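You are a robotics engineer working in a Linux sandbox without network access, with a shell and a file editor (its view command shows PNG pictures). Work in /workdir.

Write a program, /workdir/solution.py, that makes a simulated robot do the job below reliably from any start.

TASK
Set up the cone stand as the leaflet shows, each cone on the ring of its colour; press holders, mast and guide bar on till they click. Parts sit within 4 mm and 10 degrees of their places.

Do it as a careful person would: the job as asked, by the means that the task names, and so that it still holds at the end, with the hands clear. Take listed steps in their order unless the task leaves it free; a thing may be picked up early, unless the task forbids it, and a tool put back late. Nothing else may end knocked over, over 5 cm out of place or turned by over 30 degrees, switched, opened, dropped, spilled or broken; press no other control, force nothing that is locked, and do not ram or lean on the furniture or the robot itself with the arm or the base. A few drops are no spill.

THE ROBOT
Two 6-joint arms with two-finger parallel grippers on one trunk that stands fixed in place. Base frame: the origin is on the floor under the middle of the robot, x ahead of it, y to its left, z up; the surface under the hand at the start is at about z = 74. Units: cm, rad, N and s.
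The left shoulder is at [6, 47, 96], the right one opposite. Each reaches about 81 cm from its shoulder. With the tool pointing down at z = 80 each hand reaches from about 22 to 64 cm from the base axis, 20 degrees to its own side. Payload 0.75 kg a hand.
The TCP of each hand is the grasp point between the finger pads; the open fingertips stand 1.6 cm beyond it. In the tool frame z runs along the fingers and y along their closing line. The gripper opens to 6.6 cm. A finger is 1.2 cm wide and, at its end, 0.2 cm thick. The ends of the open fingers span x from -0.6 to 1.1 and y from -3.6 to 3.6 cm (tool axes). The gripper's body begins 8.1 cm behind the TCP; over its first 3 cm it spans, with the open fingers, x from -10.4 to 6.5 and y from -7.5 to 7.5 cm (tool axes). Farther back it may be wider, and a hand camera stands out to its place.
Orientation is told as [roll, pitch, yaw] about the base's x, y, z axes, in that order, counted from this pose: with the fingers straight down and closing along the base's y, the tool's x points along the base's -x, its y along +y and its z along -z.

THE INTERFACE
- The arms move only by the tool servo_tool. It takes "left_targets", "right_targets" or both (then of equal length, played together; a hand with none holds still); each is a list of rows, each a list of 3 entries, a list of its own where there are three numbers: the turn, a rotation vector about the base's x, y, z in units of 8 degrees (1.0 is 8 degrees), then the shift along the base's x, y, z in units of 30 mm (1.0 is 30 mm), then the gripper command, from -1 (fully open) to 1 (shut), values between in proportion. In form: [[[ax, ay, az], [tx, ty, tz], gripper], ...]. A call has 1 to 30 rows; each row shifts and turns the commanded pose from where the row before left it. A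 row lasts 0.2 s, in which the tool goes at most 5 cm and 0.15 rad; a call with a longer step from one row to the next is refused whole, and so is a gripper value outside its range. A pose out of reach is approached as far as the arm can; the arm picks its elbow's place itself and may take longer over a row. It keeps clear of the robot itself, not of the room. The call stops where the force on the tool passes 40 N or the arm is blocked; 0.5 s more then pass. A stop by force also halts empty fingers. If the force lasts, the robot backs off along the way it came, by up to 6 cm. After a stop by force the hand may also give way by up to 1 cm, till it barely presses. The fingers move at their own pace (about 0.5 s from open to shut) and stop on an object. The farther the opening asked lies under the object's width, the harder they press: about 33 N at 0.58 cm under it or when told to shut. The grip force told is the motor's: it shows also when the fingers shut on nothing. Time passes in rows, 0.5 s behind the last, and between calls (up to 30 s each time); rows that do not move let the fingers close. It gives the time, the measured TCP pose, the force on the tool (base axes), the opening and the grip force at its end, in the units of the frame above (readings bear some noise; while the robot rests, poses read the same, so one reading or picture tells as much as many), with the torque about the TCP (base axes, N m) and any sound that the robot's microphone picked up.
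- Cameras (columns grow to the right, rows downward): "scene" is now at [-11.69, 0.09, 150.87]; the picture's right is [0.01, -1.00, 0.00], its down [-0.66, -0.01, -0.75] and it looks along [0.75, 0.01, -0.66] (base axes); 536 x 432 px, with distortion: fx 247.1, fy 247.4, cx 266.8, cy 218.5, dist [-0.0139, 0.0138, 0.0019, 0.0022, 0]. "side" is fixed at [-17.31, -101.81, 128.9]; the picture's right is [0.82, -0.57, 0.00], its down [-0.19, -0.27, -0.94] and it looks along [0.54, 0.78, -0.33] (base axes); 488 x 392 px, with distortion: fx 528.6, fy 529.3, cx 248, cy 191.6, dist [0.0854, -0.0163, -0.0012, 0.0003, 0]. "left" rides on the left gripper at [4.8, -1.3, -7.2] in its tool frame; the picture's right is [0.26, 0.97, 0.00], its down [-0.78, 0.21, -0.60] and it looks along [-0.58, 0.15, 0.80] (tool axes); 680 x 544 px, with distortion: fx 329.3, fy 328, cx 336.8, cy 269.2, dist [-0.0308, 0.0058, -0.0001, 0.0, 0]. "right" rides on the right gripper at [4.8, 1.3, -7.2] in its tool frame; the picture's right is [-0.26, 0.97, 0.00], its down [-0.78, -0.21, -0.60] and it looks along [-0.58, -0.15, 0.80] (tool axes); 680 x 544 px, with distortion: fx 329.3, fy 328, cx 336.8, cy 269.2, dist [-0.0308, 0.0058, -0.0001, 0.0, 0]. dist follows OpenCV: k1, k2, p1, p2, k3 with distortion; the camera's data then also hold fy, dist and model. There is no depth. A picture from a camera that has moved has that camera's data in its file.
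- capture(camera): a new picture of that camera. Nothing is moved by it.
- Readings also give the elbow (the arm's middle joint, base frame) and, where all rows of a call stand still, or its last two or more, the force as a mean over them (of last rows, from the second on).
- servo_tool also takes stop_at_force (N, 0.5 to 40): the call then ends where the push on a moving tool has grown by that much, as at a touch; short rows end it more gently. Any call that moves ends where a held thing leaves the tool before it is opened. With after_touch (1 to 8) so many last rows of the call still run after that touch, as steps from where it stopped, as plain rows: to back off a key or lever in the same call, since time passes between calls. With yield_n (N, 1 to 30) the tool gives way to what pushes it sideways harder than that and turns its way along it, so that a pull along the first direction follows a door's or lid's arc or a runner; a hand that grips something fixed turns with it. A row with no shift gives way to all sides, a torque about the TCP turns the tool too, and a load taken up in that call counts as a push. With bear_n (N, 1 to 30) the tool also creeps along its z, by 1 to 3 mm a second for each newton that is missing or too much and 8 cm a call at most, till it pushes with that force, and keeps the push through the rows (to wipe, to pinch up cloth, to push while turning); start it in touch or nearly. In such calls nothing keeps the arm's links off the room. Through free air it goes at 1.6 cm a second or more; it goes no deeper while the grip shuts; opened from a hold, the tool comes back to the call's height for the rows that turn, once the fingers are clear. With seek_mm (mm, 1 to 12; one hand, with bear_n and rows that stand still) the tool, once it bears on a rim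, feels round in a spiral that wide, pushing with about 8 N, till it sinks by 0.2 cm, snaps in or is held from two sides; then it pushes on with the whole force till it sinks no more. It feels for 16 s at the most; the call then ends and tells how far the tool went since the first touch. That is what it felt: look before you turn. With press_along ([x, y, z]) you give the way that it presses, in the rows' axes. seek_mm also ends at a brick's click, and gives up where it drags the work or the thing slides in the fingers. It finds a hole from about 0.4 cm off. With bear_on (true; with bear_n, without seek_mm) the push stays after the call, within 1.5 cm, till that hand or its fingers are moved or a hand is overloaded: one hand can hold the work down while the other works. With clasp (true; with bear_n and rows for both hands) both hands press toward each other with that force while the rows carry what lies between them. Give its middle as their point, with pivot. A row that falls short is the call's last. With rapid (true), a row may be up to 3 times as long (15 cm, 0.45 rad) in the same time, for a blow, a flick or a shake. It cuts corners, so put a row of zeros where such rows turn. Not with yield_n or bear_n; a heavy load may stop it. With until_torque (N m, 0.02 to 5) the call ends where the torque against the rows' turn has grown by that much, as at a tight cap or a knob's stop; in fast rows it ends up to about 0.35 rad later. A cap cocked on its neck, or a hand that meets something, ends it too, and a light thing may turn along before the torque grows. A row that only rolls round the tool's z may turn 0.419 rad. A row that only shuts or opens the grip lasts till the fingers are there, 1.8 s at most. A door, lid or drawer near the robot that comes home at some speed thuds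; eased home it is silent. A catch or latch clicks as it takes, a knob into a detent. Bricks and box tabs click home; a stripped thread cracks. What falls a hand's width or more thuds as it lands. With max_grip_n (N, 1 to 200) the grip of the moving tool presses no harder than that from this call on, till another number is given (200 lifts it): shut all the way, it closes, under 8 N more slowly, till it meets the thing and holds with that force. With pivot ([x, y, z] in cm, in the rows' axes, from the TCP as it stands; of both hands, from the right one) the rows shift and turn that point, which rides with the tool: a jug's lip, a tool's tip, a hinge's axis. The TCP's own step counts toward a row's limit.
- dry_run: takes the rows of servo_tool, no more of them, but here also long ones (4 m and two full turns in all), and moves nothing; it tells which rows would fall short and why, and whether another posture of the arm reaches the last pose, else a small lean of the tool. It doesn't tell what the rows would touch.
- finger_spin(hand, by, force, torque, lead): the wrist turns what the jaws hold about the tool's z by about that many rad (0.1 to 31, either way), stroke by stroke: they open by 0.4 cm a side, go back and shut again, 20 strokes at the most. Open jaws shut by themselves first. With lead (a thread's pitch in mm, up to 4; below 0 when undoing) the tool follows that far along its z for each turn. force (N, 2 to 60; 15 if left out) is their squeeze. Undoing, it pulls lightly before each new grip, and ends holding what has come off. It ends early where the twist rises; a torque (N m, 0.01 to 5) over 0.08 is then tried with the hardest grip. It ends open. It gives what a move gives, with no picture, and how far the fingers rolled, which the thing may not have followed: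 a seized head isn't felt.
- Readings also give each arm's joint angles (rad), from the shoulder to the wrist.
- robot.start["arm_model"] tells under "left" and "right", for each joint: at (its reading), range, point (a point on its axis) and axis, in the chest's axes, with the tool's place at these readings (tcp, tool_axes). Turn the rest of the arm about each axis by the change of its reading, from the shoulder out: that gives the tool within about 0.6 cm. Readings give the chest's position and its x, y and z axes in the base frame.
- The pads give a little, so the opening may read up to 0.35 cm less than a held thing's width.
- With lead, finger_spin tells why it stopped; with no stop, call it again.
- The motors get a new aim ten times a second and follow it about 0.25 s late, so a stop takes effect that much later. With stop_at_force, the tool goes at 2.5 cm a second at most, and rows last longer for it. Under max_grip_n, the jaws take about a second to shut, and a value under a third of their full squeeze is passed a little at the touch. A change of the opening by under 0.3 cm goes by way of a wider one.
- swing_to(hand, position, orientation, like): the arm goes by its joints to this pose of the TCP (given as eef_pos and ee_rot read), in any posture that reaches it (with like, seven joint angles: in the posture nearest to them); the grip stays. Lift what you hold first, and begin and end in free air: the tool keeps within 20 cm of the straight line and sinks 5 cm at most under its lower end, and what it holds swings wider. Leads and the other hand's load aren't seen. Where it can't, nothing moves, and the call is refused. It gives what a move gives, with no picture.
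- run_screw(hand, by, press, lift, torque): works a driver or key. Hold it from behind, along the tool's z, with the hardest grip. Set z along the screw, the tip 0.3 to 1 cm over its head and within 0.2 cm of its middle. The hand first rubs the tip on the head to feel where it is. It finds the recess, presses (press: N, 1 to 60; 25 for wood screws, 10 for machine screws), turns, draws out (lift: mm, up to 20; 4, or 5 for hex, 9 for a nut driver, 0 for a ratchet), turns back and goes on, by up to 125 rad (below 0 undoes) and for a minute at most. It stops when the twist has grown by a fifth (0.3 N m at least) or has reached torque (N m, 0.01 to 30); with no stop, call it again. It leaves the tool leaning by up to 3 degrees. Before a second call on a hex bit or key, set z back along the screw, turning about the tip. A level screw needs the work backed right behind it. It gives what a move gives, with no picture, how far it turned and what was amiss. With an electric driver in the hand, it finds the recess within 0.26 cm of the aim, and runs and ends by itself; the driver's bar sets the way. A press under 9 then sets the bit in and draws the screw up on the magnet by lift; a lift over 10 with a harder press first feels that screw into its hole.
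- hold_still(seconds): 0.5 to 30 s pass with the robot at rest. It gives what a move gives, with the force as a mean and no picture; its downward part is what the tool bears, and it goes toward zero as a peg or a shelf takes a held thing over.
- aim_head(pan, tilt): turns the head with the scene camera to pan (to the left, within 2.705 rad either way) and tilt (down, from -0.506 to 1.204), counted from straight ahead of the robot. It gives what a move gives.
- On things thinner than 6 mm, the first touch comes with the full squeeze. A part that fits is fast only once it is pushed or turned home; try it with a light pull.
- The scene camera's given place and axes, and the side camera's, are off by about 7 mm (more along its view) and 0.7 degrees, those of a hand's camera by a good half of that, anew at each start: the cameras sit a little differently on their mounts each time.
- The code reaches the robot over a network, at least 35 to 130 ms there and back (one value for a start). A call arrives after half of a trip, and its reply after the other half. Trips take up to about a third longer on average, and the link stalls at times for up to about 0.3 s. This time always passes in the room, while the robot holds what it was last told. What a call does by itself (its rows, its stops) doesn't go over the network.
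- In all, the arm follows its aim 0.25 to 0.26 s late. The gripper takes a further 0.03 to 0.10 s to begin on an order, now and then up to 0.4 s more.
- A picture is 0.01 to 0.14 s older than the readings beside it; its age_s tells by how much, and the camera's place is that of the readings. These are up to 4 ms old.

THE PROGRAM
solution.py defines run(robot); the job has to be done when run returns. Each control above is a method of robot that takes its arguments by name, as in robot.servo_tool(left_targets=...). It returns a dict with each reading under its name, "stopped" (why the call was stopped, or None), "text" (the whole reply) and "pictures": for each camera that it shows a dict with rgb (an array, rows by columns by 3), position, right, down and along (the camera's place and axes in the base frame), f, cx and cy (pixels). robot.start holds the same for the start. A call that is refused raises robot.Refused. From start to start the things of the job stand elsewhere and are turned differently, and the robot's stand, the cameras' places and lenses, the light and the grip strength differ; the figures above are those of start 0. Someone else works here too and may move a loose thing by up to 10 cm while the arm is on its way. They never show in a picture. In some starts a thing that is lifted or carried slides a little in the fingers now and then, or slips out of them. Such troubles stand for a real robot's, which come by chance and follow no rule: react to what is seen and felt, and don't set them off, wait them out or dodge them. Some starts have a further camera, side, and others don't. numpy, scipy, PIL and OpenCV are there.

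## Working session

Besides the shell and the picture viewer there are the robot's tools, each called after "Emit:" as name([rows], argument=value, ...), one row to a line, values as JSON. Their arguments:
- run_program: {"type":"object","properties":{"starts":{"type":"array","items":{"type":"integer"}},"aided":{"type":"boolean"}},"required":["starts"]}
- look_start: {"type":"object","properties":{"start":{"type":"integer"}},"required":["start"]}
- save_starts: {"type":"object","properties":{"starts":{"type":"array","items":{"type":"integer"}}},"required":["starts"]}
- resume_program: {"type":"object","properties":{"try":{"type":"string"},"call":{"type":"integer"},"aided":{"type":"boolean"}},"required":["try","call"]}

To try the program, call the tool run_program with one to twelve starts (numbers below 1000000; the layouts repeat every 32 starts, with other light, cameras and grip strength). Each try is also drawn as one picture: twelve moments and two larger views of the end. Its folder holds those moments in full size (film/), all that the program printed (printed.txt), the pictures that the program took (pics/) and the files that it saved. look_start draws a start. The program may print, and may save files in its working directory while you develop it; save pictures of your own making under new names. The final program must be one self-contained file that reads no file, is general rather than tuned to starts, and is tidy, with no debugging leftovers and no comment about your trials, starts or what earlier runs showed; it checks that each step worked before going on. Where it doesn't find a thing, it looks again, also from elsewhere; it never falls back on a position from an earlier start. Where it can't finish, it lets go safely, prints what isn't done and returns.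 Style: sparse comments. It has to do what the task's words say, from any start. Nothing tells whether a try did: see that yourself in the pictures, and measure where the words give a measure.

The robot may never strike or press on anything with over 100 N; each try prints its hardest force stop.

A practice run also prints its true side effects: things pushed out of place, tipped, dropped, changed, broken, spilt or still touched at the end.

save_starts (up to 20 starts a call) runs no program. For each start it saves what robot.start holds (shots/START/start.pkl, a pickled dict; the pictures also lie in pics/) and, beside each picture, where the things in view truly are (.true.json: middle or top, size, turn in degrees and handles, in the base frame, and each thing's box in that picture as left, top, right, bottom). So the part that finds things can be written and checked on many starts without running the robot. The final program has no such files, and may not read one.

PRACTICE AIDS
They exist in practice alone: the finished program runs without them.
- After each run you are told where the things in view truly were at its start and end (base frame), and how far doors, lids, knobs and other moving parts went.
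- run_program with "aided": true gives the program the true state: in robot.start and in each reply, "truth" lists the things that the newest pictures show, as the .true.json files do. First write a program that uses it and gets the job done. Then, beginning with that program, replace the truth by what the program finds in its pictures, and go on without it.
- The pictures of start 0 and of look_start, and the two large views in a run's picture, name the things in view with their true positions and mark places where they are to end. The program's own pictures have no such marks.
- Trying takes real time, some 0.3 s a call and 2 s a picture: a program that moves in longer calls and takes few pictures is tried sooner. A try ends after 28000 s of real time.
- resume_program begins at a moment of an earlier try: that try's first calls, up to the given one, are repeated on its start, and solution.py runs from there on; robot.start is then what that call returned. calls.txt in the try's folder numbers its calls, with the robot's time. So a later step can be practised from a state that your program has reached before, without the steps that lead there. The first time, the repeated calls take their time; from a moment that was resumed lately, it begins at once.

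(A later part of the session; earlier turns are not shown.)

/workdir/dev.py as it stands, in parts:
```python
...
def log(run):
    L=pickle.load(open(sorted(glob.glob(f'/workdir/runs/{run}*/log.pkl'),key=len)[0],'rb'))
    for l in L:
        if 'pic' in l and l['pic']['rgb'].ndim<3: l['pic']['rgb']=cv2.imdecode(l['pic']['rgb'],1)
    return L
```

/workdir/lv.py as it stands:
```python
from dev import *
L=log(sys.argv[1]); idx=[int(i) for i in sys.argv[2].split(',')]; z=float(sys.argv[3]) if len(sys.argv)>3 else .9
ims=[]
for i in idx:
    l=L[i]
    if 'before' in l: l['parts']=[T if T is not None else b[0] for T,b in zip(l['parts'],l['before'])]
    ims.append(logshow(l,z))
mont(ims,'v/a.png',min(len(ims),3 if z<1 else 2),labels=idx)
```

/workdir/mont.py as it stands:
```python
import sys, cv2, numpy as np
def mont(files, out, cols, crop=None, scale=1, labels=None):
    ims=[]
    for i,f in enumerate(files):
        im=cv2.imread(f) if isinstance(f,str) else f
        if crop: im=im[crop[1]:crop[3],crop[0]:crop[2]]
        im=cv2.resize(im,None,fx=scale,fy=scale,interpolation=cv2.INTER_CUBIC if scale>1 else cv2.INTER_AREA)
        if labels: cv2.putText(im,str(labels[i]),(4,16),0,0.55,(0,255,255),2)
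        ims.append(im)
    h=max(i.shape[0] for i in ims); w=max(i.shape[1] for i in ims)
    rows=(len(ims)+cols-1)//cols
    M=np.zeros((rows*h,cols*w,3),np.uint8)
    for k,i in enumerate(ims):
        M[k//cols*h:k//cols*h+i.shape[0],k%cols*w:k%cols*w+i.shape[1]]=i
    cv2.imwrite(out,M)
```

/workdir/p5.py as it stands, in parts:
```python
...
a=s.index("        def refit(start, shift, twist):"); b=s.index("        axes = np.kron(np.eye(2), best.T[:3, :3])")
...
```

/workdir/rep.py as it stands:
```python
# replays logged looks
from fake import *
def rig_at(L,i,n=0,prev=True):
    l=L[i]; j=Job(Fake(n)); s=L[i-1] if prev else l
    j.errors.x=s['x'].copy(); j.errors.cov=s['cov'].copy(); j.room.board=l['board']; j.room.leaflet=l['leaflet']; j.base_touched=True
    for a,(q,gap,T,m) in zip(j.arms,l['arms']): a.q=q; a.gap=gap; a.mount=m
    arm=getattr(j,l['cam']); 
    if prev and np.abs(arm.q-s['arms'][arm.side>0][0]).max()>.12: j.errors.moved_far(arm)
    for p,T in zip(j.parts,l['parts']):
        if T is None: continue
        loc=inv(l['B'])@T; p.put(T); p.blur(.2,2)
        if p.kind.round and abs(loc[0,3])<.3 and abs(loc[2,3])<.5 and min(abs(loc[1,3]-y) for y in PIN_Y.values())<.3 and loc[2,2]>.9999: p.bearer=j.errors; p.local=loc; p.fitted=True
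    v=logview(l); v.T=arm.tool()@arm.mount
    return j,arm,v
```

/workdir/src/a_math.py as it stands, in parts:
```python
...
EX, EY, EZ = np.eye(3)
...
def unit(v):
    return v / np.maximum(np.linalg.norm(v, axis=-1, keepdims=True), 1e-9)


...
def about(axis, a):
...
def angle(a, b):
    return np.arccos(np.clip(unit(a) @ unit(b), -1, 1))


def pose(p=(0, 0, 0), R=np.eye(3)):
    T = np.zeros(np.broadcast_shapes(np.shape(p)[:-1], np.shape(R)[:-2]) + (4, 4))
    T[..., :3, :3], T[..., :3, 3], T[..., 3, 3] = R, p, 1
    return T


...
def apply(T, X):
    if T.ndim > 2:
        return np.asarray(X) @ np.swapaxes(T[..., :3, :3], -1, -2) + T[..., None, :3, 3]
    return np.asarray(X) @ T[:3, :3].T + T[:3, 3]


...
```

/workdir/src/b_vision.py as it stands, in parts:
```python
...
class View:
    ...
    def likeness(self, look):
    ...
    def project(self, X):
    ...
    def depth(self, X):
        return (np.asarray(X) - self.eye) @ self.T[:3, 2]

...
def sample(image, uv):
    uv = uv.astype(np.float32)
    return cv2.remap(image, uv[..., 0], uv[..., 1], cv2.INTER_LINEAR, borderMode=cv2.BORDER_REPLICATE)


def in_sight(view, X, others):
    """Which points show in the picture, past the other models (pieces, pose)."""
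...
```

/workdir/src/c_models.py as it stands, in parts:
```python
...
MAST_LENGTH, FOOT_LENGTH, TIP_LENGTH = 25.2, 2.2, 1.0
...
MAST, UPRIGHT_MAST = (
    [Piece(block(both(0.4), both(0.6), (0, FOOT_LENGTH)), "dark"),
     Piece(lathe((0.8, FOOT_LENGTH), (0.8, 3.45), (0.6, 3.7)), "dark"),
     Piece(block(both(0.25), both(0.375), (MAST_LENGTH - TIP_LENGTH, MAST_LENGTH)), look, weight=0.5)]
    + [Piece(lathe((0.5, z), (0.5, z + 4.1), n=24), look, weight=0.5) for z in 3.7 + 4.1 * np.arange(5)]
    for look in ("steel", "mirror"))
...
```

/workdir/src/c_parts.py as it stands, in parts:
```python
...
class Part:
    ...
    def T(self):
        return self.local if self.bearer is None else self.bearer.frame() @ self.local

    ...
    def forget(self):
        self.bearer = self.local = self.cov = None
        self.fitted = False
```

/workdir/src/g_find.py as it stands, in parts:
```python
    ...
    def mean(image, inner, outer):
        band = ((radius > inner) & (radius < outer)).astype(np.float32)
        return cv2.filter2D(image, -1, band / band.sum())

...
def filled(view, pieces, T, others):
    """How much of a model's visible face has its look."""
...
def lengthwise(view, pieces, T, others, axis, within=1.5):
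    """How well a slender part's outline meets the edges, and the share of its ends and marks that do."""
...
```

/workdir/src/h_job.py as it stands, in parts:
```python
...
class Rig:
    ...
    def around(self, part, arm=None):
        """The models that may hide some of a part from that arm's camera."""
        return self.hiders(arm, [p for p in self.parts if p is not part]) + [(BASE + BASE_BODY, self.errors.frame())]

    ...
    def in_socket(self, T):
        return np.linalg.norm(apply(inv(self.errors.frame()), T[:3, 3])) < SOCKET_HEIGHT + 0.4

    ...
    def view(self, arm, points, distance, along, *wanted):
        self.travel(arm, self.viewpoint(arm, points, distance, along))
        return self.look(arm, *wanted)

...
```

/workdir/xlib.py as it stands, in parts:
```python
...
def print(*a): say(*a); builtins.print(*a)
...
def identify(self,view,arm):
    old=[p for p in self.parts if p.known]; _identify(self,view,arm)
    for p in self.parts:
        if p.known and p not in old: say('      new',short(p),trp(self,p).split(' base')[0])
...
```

```bash
cd /workdir && cat src/b_vision.py
```

```text
# ---------------------------------------------------------------- pictures and edge fitting

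COLOURS = ("yellow", "green", "red", "blue")
EDGE_BIAS, MIRROR_BIAS = 0.35, 1.5


class Piece:
    """A convex part of a model. A flat one (with a facing) is seen from that side only."""

    def __init__(self, points, look, around=None, facing=None, weight=1.0, edges=True):
        self.points = np.asarray(points, float)
        self.look, self.around, self.facing = look, around, facing
        self.weight, self.edges, self.shiny = weight, edges, look in ("steel", "mirror")
        self.planes = None
        if facing is None:
            self.planes = np.unique(ConvexHull(self.points).equations.round(5), axis=0)

    def moved(self, T, trust):
        other = copy.copy(self)
        other.points, other.weight = apply(T, self.points), trust * self.weight
        if self.facing is None:
            other.planes = self.planes @ inv(T)
        else:
            other.facing = T[:3, :3] @ self.facing
        return other

    def hides(self, eye, X, margin=0.0, beyond=-0.12):
        """Whether the sight lines from eye to X (and so much farther) pass through the piece."""
        d = X - eye
        length = np.linalg.norm(d, axis=1)
        start = self.planes[:, :3] @ eye + self.planes[:, 3] - margin
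        rate = (d / length[:, None]) @ self.planes[:, :3].T
        t = -start / np.where(np.abs(rate) < 1e-9, 1e-9, rate)
        enter = np.where(rate < 0, t, -np.inf).max(1)
        leave = np.where(rate >= 0, t, np.inf).min(1)
        return (enter < leave) & (enter < length + beyond) & (leave > 0)


class View:
    """A picture with its camera; T (columns: right, down, along) is the camera's pose."""

    def __init__(self, pic, gain=1.0):
        u, _, v = np.linalg.svd(np.array([pic["right"], pic["down"], pic["along"]], float).T)
        self.read = pose(pic["position"], u @ v)
        self.T = self.read
        self.K = np.array([[pic["f"], 0, pic["cx"]], [0, pic.get("fy", pic["f"]), pic["cy"]], [0, 0, 1.0]])
        self.dist = np.array(pic.get("dist", [0] * 5), float)
        self.gain = gain
        self.rgb = cv2.GaussianBlur((np.asarray(pic["rgb"]) * gain).astype(np.float32), (0, 0), 0.6)
        self.height, self.width = self.rgb.shape[:2]
        self.blocked = self.blank()
        self.maps = {}

    @property
    def eye(self):
        return self.T[:3, 3]

    def regained(self, gain):
        other = copy.copy(self)
        other.rgb, other.gain, other.maps = (self.rgb * gain / self.gain).astype(np.float32), gain, {}
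        return other

    def likeness(self, look):
        if not self.maps:
            log = np.log(self.rgb + 6)
            u, v = log[..., 0] - log[..., 1], log[..., 2] - log[..., 1]
            value = self.rgb.max(2)
            level, tint = np.log(value + 8), np.maximum(np.abs(u), np.abs(v))
            neutral = soft(u - v, 0.44, 0.26) * soft(tint, 0.34, 0.22)
            dull = soft(0.48 - (u - v) + 0.55 * (5.2 - level), 0.2, 0.45)
            self.maps = {
                "yellow": soft(-v, 0.55, 0.74) * soft(u, 0.5, 0.38) * soft(u, -0.15, -0.05) * soft(-v - u, 0.3, 0.45),
                "green": soft(np.minimum(-u, -v), 0.04, 0.18),
                "red": soft(u, 0.42, 0.65) * soft(u + v, 0.05, 0.3),
                "blue": soft(np.minimum(v, v - u - 0.15), 0.08, 0.22),
                "level": level,
                "grey": neutral,
                "dark": np.maximum(dull * soft(tint, 0.4, 0.28) * soft(value, 175, 135), soft(value, 50, 30)),
                "steel": np.maximum(soft(u - v, 0.42, 0.28), soft(value, 135, 100)) * soft(tint, 0.45, 0.33),
                "black": soft(value, 95, 55),
                "white": neutral * soft(value, 90, 150),
                "odd": np.maximum(np.maximum(dull, soft(u - v, 0.34, 0.2)), soft(u - v, 0.8, 1) * soft(value, 70, 100)),
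            }
        return self.maps[look]

    def project(self, X):
        C = (np.asarray(X) - self.eye) @ self.T[:3, :3]
        z = np.maximum(C[..., 2], 0.05)
        x, y = C[..., 0] / z, C[..., 1] / z
        r = np.minimum(x * x + y * y, 2.5)
        k1, k2, p1, p2, k3 = self.dist
        g = 1 + r * (k1 + r * (k2 + r * k3))
        cx, cy = np.clip(x, -1.6, 1.6), np.clip(y, -1.6, 1.6)
        x, y = x * g + 2 * p1 * cx * cy + p2 * (r + 2 * cx * cx), y * g + p1 * (r + 2 * cy * cy) + 2 * p2 * cx * cy
        return np.stack([self.K[0, 0] * x + self.K[0, 2], self.K[1, 1] * y + self.K[1, 2]], -1)

    def depth(self, X):
        return (np.asarray(X) - self.eye) @ self.T[:3, 2]

    def rays(self, uv):
        n = cv2.undistortPoints(np.asarray(uv, float).reshape(-1, 1, 2), self.K, self.dist).reshape(-1, 2)
        return np.c_[n, np.ones(len(n))] @ self.T[:3, :3].T

    def at_height(self, uv, z):
        r = self.rays(uv)
        return self.eye + r * ((z - self.eye[2]) / np.minimum(r[:, 2], -1e-3))[:, None]

    def open_at(self, uv, border=3):
        u, v = np.round(uv[..., 0]).astype(int), np.round(uv[..., 1]).astype(int)
        inside = (u >= border) & (u < self.width - border) & (v >= border) & (v < self.height - border)
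        return inside & (self.blocked[v.clip(0, self.height - 1), u.clip(0, self.width - 1)] == 0)

    def patch(self, point, half, scale):
        """A view of what lies within half (cm) round a point, at scale pixels a cm, and a way to cut maps to it."""
        zoom, size = scale * self.depth(point) / self.K[0, 0], int(2 * half * scale)
        A = np.r_[np.c_[zoom * np.eye(2), size / 2 - zoom * self.project(point)], [[0, 0, 1]]]
        small = copy.copy(self)
        small.K, small.width, small.height = A @ self.K, size, size
        return small, lambda image: cv2.warpAffine(cv2.GaussianBlur(image, (0, 0), 0.35 / zoom), A[:2], (size, size))

    def blank(self):
        return np.zeros((self.height, self.width), np.uint8)

    def paint(self, image, pieces, T, value=1):
        for piece in pieces:
            X = apply(T, piece.points)
            X = X[self.depth(X) > 0.4]
            if len(X) > 2:
                hull = cv2.convexHull(self.project(X).clip(-2e4, 2e4).astype(np.float32))
                cv2.fillConvexPoly(image, np.round(hull * 16).astype(np.int32), value, cv2.LINE_8, 4)
        return image


def sample(image, uv):
    uv = uv.astype(np.float32)
    return cv2.remap(image, uv[..., 0], uv[..., 1], cv2.INTER_LINEAR, borderMode=cv2.BORDER_REPLICATE)


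def in_sight(view, X, others):
    """Which points show in the picture, past the other models (pieces, pose)."""
    keep = view.open_at(view.project(X))
    for pieces, T in others:
        eye, local = apply(inv(T), view.eye), apply(inv(T), X)
        for piece in pieces:
            if piece.planes is not None and keep.any():
                keep[keep] = ~piece.hides(eye, local[keep], 0.15, 0.0)
    return keep


def outline(view, pieces, T, others=(), spacing=4.0):
    """Visible outline points of a model: (points in its frame, outward picture normals, piece numbers)."""
    eye = apply(inv(T), view.eye)
    points, normals, owners = [], [], []
    for k, piece in enumerate(pieces):
        P = piece.points
        if not piece.edges or (piece.facing is not None and unit(eye - P.mean(0)) @ piece.facing < 0.12):
            continue
        C = apply(inv(view.T) @ T, P)
        if C[:, 2].min() < 0.5:
            continue
        order = cv2.convexHull((C[:, :2] / C[:, 2:] * 300).astype(np.float32), returnPoints=False)[:, 0]
        A, B = P[order], P[np.roll(order, -1)]
        step = view.project(apply(T, B)) - view.project(apply(T, A))
        ends = np.r_[0, np.cumsum(np.linalg.norm(step, axis=1) + 1e-6)]
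        count = int(np.clip(ends[-1] / spacing, 8, 160))
        at = (np.arange(count) + 0.5) * ends[-1] / count
        i = np.searchsorted(ends, at) - 1
        points.append(A[i] + (B[i] - A[i]) * ((at - ends[i]) / (ends[i + 1] - ends[i]))[:, None])
        normals.append(unit(np.c_[step[i, 1], -step[i, 0]]))
        owners.append(np.full(count, k))
    if not points:
        return np.zeros((0, 3)), np.zeros((0, 2)), np.zeros(0, int)
    X, N, K = np.concatenate(points), np.concatenate(normals), np.concatenate(owners)
    keep = view.open_at(view.project(apply(T, X)))
    X, N, K = X[keep], N[keep], K[keep]
    for k, piece in enumerate(pieces):
        if piece.planes is not None and len(X):
            same = np.array([p.look == piece.look and p.facing is None for p in pieces])[K]
            keep = (K == k) | ~piece.hides(eye, X, 0.02, np.where(same, 99.0, -0.25))
            X, N, K = X[keep], N[keep], K[keep]
    keep = in_sight(view, apply(T, X), others)
    return X[keep], N[keep], K[keep]


def edge_gate(view, pieces, K, inner, outer):
    """How well the picture inside and outside an edge has the looks that the pieces ask for."""
    gate = np.ones(inner.shape[:-1], np.float32)
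    for look, around in {(pieces[k].look, pieces[k].around) for k in np.unique(K)}:
        rows = np.array([(p.look, p.around) == (look, around) for p in pieces])[K]
        inside = lambda name: sample(view.likeness(name), inner[rows])
        outside = lambda name: sample(view.likeness(name), outer[rows])
        if look in ("darker", "lighter"):
            g = soft((outside("level") - inside("level")) * (1 if look == "darker" else -1), 0.05, 0.35)
        elif look == "dark":
            g = soft(outside("level") - inside("level"), -0.15, 0.25) * (0.65 + 0.35 * inside("dark")) \
                * (1 - 0.6 * outside("dark"))
        elif look == "mirror":
            g = 0.25 + 0.75 * soft(outside("level") - inside("level"), 0.02, 0.2)
        elif look == "steel":
            g = 0.5 + 0.5 * (inside("grey") - outside("grey"))
        elif look in COLOURS and not around:
            # Thread turns pale toward its outline.
            deeper = sample(view.likeness(look), 3 * inner[rows] - 2 * outer[rows])
            g = np.maximum(inside(look), 0.6 * deeper * inside("steel")) * (1 - 0.85 * outside(look))
        else:
            g = inside(look) * (1 if around else 1 - 0.85 * outside(look))
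        gate[rows] = g * outside(around) if around else g
    return gate


def find_edges(view, pieces, K, uv, N, reach):
    """Offsets (px) along the normals to the best edges, and how good these are."""
    s = np.arange(-reach - 1.5, reach + 1.6, 0.5)
    line = uv[:, None] + N[:, None] * s[None, :, None]
    colour = sample(view.rgb, line)
    slope = np.linalg.norm(colour[:, 4:] - colour[:, :-4], axis=2)
    left, mid, right = slope[:, :-2], slope[:, 1:-1], slope[:, 2:]
    line, s = line[:, 3:-3], s[3:-3]
    gate = edge_gate(view, pieces, K, line - 2.2 * N[:, None], line + 2.2 * N[:, None])
    quality = gate * mid / (mid + 14) * ((mid >= left) & (mid > right)) * view.open_at(line)
    best = (quality * (1 - 0.45 * (s / (reach + 0.5)) ** 2)).argmax(1)
    rows = np.arange(len(uv))
    a, b, c = left[rows, best], mid[rows, best], right[rows, best]
    return s[best] + 0.25 * np.clip((a - c) / np.minimum(a - 2 * b + c, -1e-6), -1, 1), quality[rows, best]


def best_shift(view, pieces, T, others, reach):
    """Searches the picture round the expected outline; gives T moved across the line of sight."""
    X, N, K = outline(view, pieces, T, others, 6.0)
    if len(X) < 8:
        return T
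    X, N, K = (a[::1 + len(K) // 160] for a in (X, N, K))
    uv = view.project(apply(T, X))
    stride = 2.0 if reach < 26 else 3.0
    s = np.arange(-reach, reach + 0.1, stride)
    shifts = np.stack(np.meshgrid(s, s), -1).reshape(-1, 2)
    at = uv[:, None] + shifts[None]
    gate = edge_gate(view, pieces, K, at - 3 * N[:, None], at + 3 * N[:, None]) * view.open_at(at)
    shift = shifts[(gate.mean(0) * (1 - 0.2 * (shifts ** 2).sum(1) / reach ** 2)).argmax()]
    middle = apply(T, X.mean(0))
    centre = view.project(middle)
    a, b = view.rays([centre, centre + shift])
    return shifted(T, (unit(b) - unit(a)) * np.linalg.norm(middle - view.eye))


def spread(shift, twist, axes=None):
    """Information matrix of a pose known to so many cm and degrees along the given axes."""
    A = np.kron(np.eye(2), np.eye(3) if axes is None else axes)
    sigma = np.r_[np.broadcast_to(shift, 3), np.broadcast_to(twist, 3) * DEG]
    return A @ np.diag(sigma ** -2.0) @ A.T


class Fit:
    """Pose T of a model, with the share (support) and number (count) of outline points that met an edge."""

    def __init__(self, T, info, support=0.0, count=0):
        self.T, self.info, self.support, self.count = T, info, support, count


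def fit_model(view, pieces, T, prior, others=(), reaches=(8, 5, 3, 2), centre=None):
    """Moves a model till its outline lies on the edges in the view; prior holds it near centre."""
    centre = T if centre is None else centre
    weights, mirrors = np.array([p.weight for p in pieces]), np.array([p.shiny for p in pieces])
    for reach in reaches:
        X, N, K = outline(view, pieces, T, others)
        if len(X) < 6:
            return Fit(T, prior)
        uv = view.project(apply(T, X))
        offset, quality = find_edges(view, pieces, K, uv, N, reach)
        goal, weight = uv + N * offset[:, None], quality * (quality > 0.15) * weights[K]
        if np.count_nonzero(weight) < 6:
            return Fit(T, prior)
        # A picture's outlines may all show too wide or too narrow, and highlights do the same to each mirroring piece.
        groups, member = np.unique(np.where(mirrors[K], K, -1), return_inverse=True)
        member, bias = np.eye(len(groups))[member], np.where(groups < 0, EDGE_BIAS, MIRROR_BIAS)
        for scale in np.array([0.6, 0.35, 0.25, 0.25]) * reach:
            W = apply(T, X)
            uv = view.project(W)
            miss = ((goal - uv) * N).sum(1)
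            G = np.stack([((view.project(W + 0.01 * e) - uv) * N).sum(1) * 100 for e in np.eye(3)], 1)
            J, scale = np.c_[G, np.cross(W - T[:3, 3], G)], scale + mirrors[K]
            w = weight / (1 + (miss / scale) ** 2) ** 2 / np.maximum(scale, 0.7) ** 2
            lean, total = (J.T * w) @ member, w @ member + bias ** -2
            info = prior + (J.T * w) @ J - lean / total @ lean.T
            pull = -prior @ between(centre, T) + J.T @ (w * miss) - lean / total @ (w * miss @ member)
            T = nudge(T, np.linalg.solve(info, pull))
    met = (weight > 0) & (np.abs(miss) < 1.2 + mirrors[K])
    shares = [met[kind].mean() for kind in (mirrors[K], ~mirrors[K]) if kind.sum() >= min(20, len(K) / 2)]
    return Fit(T, info, np.mean(shares), int(met.sum()))


def search_model(view, pieces, T, prior, others, reach):
    """Like fit_model for a pose that may be off by reach pixels, and nearer or farther than thought."""
    if reach <= 9:
        best = fit_model(view, pieces, T, prior, others, (7, 4, 2, 2))
        if best.support > 0.75:
            return best
    else:
        best = Fit(T, prior)
    X = outline(view, pieces, T, others)[0]
    sight = apply(T, X.mean(0)) - view.eye if len(X) else np.zeros(3)
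    for scale in (0, -1, 1):
        start = shifted(T, sight * scale * np.clip(reach / 330, 0.03, 0.07))
        start = best_shift(view, pieces, start, others, max(reach, 10))
        fit = fit_model(view, pieces, start, prior, others, (14, 9, 6, 4, 2, 2), T)
        best = max(best, fit, key=lambda f: f.support)
        if best.support > 0.8:
            break
    return best
```

```bash
cd /workdir && cat > dbg.py <<'E'
from rep import *
import dev
L=log('029_start1')
fm=dev.fit_model
for i in (21,24):
    j,arm,v=rig_at(L,i,0,False); j.mast.forget()
    def spy(view,pieces,T,*a):
        f=fm(view,pieces,T,*a)
        if pieces is MAST: print(i,'start',apply(T,[0,0,12.6]),T[:3,2],'fit',apply(f.T,[0,0,12.6]),round(f.support,2),f.count,'filled',round(float(filled(view,pieces,f.T,a[1])),2),'lw',np.round(lengthwise(view,pieces,f.T,a[1],EZ),2))
        return f
    dev.fit_model=spy
    j.identify(v,arm); print([t['centre'] for t in L[i]['truth'] if 'mast' in t['name']], j.mast.known and j.mast.T[:3,2])
E
python3 dbg.py 2>&1 | tail -30 | cut -c1-200
```

```text
21 start [37.47 -9.36 76.1 ] [ 0.01 -1.    0.  ] fit [37.79 -9.41 76.08] 0.8 80 filled 1.0 lw [48.5   0.71]
[[37.6, -9.8, 76.0]] [-0.   -1.   -0.03]
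24 start [35.08 -9.61 76.1 ] [-0.1  -0.99  0.  ] fit [35.26 -9.32 75.45] 0.66 143 filled 1.0 lw [66.5   0.56]
24 start [35.24 -8.08 76.1 ] [0.1  0.99 0.  ] fit [35.27 -8.03 76.  ] 0.77 138 filled 0.46 lw [67.5  0.6]
[[35.1, -9.5, 76.0]] [ 0.1   0.99 -0.02]
```

```bash
cd /workdir && cat > rp7.py <<'E'
# darkness of the mast's two ends in logged looks
from rep import *
def ends(view,T,others):
    out=[]
    across=unit(np.cross(T[:3,2],apply(T,[0,0,12.6])-view.eye))
    for S in (T,T@pose([0,0,MAST_LENGTH],about(1,np.pi))):
        X=apply(S,np.r_[1.4:3.1:.4,5:7.1:.5][:,None]*EZ)
        if (view.depth(X)<3).any() or not in_sight(view,X,others).all() or abs(unit(X[0]-view.eye)@S[:3,2])>.93: out+=[np.nan]*3; continue
        uv=view.project(X[:,None]+np.array([-.25,0,.25])[:,None]*across)
        lv=sample(view.likeness('level'),uv).mean(1); d=sample(view.likeness('dark'),uv)
        out+=[np.median(lv[5:])-np.median(lv[:5]),np.median(lv[:5]),d[:5].mean()]
    return out
R=[]
for run in sys.argv[1].split(','):
    L=log(run)
    for i,l in enumerate(L):
        if l['tool'] is None or l.get('board') is None or l['parts'][8] is None: continue
        t=[t for t in l['truth'] if 'mast' in t['name']]
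        T=l['parts'][8]
        if not t or np.linalg.norm(apply(T,[0,0,12.6])-t[0]['centre'])>2 or abs(np.degrees(angle(T[:3,2],EZ))-t[0]['tilt'])>5: continue
        j,arm,v=rig_at(L,i,0,False)
        if v.depth(j.mast.middle)>36 or j.in_socket(T): continue
        R.append((run,i,T[2,2],apply(T,[0,0,12.6])[2],*ends(v,T,j.around(j.mast,arm))))
pickle.dump(R,open(sys.argv[2],'wb'))
E
export OMP_NUM_THREADS=1
(python3 rp7.py $(ls runs | grep '^027' | paste -sd,),029_start0,029_start15 v/r1.pkl & python3 rp7.py $(ls runs | grep '^028' | paste -sd,),029_start20 v/r2.pkl; wait) 2>&1 | tail -5
python3 - <<'F'
import pickle,numpy as np
np.set_printoptions(precision=2,suppress=True,linewidth=170)
R=pickle.load(open('v/r1.pkl','rb'))+pickle.load(open('v/r2.pkl','rb'))
for nm,f in (('lying',lambda r:r[3]<78),('held',lambda r:r[3]>=78)):
    A=np.array([r[4:] for r in R if f(r)])
    for k,l in enumerate(('foot contrast','foot level','foot dark','tip contrast','tip level','tip dark')):
        print(nm,l,np.isfinite(A[:,k]).sum(),np.nanpercentile(A[:,k],[0,1,5,25,50,75,95,99,100]))
F
```

```text
lying foot contrast 176 [0.26 0.43 0.63 0.84 0.94 1.01 1.19 1.33 1.43]
lying foot level 176 [3.83 3.9  4.02 4.16 4.26 4.44 4.72 4.9  5.43]
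lying foot dark 176 [0.18 0.71 0.91 1.   1.   1.   1.   1.   1.  ]
lying tip contrast 192 [-0.2  -0.13 -0.07 -0.04 -0.01  0.01  0.04  0.1   0.24]
lying tip level 192 [4.81 4.96 5.   5.17 5.28 5.36 5.48 5.63 5.67]
lying tip dark 192 [0.   0.   0.   0.   0.05 0.19 0.45 0.58 0.67]
held foot contrast 109 [0.66 0.7  0.87 1.03 1.11 1.21 1.35 1.43 1.51]
held foot level 109 [3.43 3.45 3.57 3.67 3.8  3.94 4.21 4.28 4.32]
held foot dark 109 [0.86 0.87 0.94 1.   1.   1.   1.   1.   1.  ]
held tip contrast 40 [-0.82 -0.79 -0.65 -0.22 -0.11 -0.06  0.03  1.29  2.1 ]
held tip level 40 [3.12 3.63 4.74 4.95 5.12 5.31 5.45 5.55 5.59]
held tip dark 40 [0.   0.   0.   0.1  0.26 0.55 0.86 0.95 1.  ]
```

```bash
cd /workdir && tail -52 runs/029_start1/trace.txt | sed 's/ base \[.*//; s/ hol[+-][0-9.]*//g; s/ gui[+-][0-9.]*//g' | cut -c1-150
```

```text
  look 71 right base True 0.01 0.1 mas-0.71 2.4s
        mas true [43.0, -9.7, 96.1] tilt 177/0 err [ 0.22  0.37 -2.5 ]
    lower left the mast: F [0.9, -0.7, -1.3] gap 0.86 off [-0.06  0.21  1.46] true [43.1, -9.7, 94.2] tilt 177/1 err [ 0.16  0.45 -2.45]
  look 72 right base True 0.0 0.0 mas-0.88 2.4s
        mas true [43.1, -9.7, 94.2] tilt 177/1 err [ 0.16  0.45 -2.45]
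    slide left: F [0.2, -0.2, -2.0] gap 0.86 off [0.01 0.2  0.18] true [43.0, -9.4, 93.0] tilt 177/0 err [ 0.23  0.42 -2.52]
    push 4: F [-0.2, -2.5, 5.5] moved [ 0.01  0.14 -0.49]
    push 8: F [-0.4, 3.1, 10.4] moved [-0.15  0.01 -0.06]
  look 73 right base True 0.01 0.0 mas+0.97 0.7s
        mas true [42.9, -9.3, 92.5] tilt 177/2 err [ 0.33  0.33 -2.65]
    push 13: F [-0.9, 4.0, 14.8] moved [ 0.14 -0.65 -0.06]
  look 74 right base True 0.01 0.0 mas+0.94 0.8s
        mas true [43.0, -9.8, 92.5] tilt 178/1 err [ 0.11  0.45 -2.72]
    push 19: F [1.5, -1.9, 15.9] moved [-0.34  0.5  -1.46]
  look 75 right base True 0.01 0.0 mas+1.00 0.9s
        mas true [42.7, -9.3, 91.5] tilt 178/4 err [-0.04  0.19 -3.28]
    press left the mast right: F [-0.8, 5.0, -2.9] gap 0.86 off [-1.32 -0.42 -2.06] true [42.7, -9.3, 91.5] tilt 178/4 err [-0.04  0.19 -3.28]
Trouble: the mast didn't click
  look 76 left base None 0.0 0.0 mas+0.91 0.1s
        mas true [42.6, -9.3, 97.2] tilt 176/3 err [-0.    0.23 -3.09]
[225 t556 r866] set_down left the mast
  look 77 left base None 0.0 0.0 blu+0.56 mas+0.94 0.3s
        mas true [30.0, 34.4, 81.5] tilt 108/76 err [-1.8  -2.07 -0.59]
    slide left: F [-1.5, 0.1, -2.3] gap 0.87
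    slide left: F [2.1, 0.2, -1.7] gap 0.87
    slide left: F [1.4, -0.2, 0.6] gap 2.97
    choose_grip the mast: 6.80 left pinch [ 0.   0.  16.5] z [-0.79  0.21 -0.57] toolz [-0.18 -0.34 -0.92]
[235 t588 r905] take left the mast
  look 78 left base None 0.0 0.0 blu+0.61 mas+0.74 1.5s
        mas true [30.0, 34.6, 74.7] tilt 91/76 err [-1.89 -2.37  2.47]
    slide left: F [0.5, 0.7, -0.4] gap 3.4
    slide left: F [1.0, -0.5, -1.5] gap 3.4
Trouble: the hand missed the mast
[242 t607 r922] inspect the mast
  look 79 right base True 0.0 0.1 mas-0.39 0.6s
        mas true [30.0, 34.6, 74.7] tilt 91/0 err [ 13.26 -43.73  15.6 ]
  look 80 left base True 0.07 0.1 mas-0.29 0.7s
        mas true [30.0, 34.6, 74.7] tilt 91/0 err [ 13.26 -43.77  15.6 ]
[249 t635 r949] search 
  look 81 scene
  look 82 right base True 0.05 0.1 red+0.93 0.4s
  look 83 right base True 0.07 0.1 yel+0.83 red+0.64 0.3s
  look 84 right base True 0.04 0.1 red+0.97 0.3s
  look 85 right base True 0.01 0.0 yel+0.85 red+0.93 0.3s
  look 86 left base None 0.0 0.0 blu+0.79 0.2s
  look 87 left base None 0.0 0.0 gre+0.66 blu-0.21 0.3s
  look 88 left base True 0.04 0.1 gre+0.50 blu+0.73 0.4s
  look 89 left base True 0.05 0.1  0.1s
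Trouble: the mast wasn't found
[269 t690 r1012] finish 
Not fitted: a holder, a holder, a holder, a holder, the yellow cone, the green cone, the red cone, the blue cone, the mast, the guide bar
sim 698 real 1022 cpu 169 looks 90 fmax 17
```

```bash
cd /workdir && python3 lv.py 029_start1 81,86,87,88,89,78 2>&1 | tail -3
```

```text
(no output)
```

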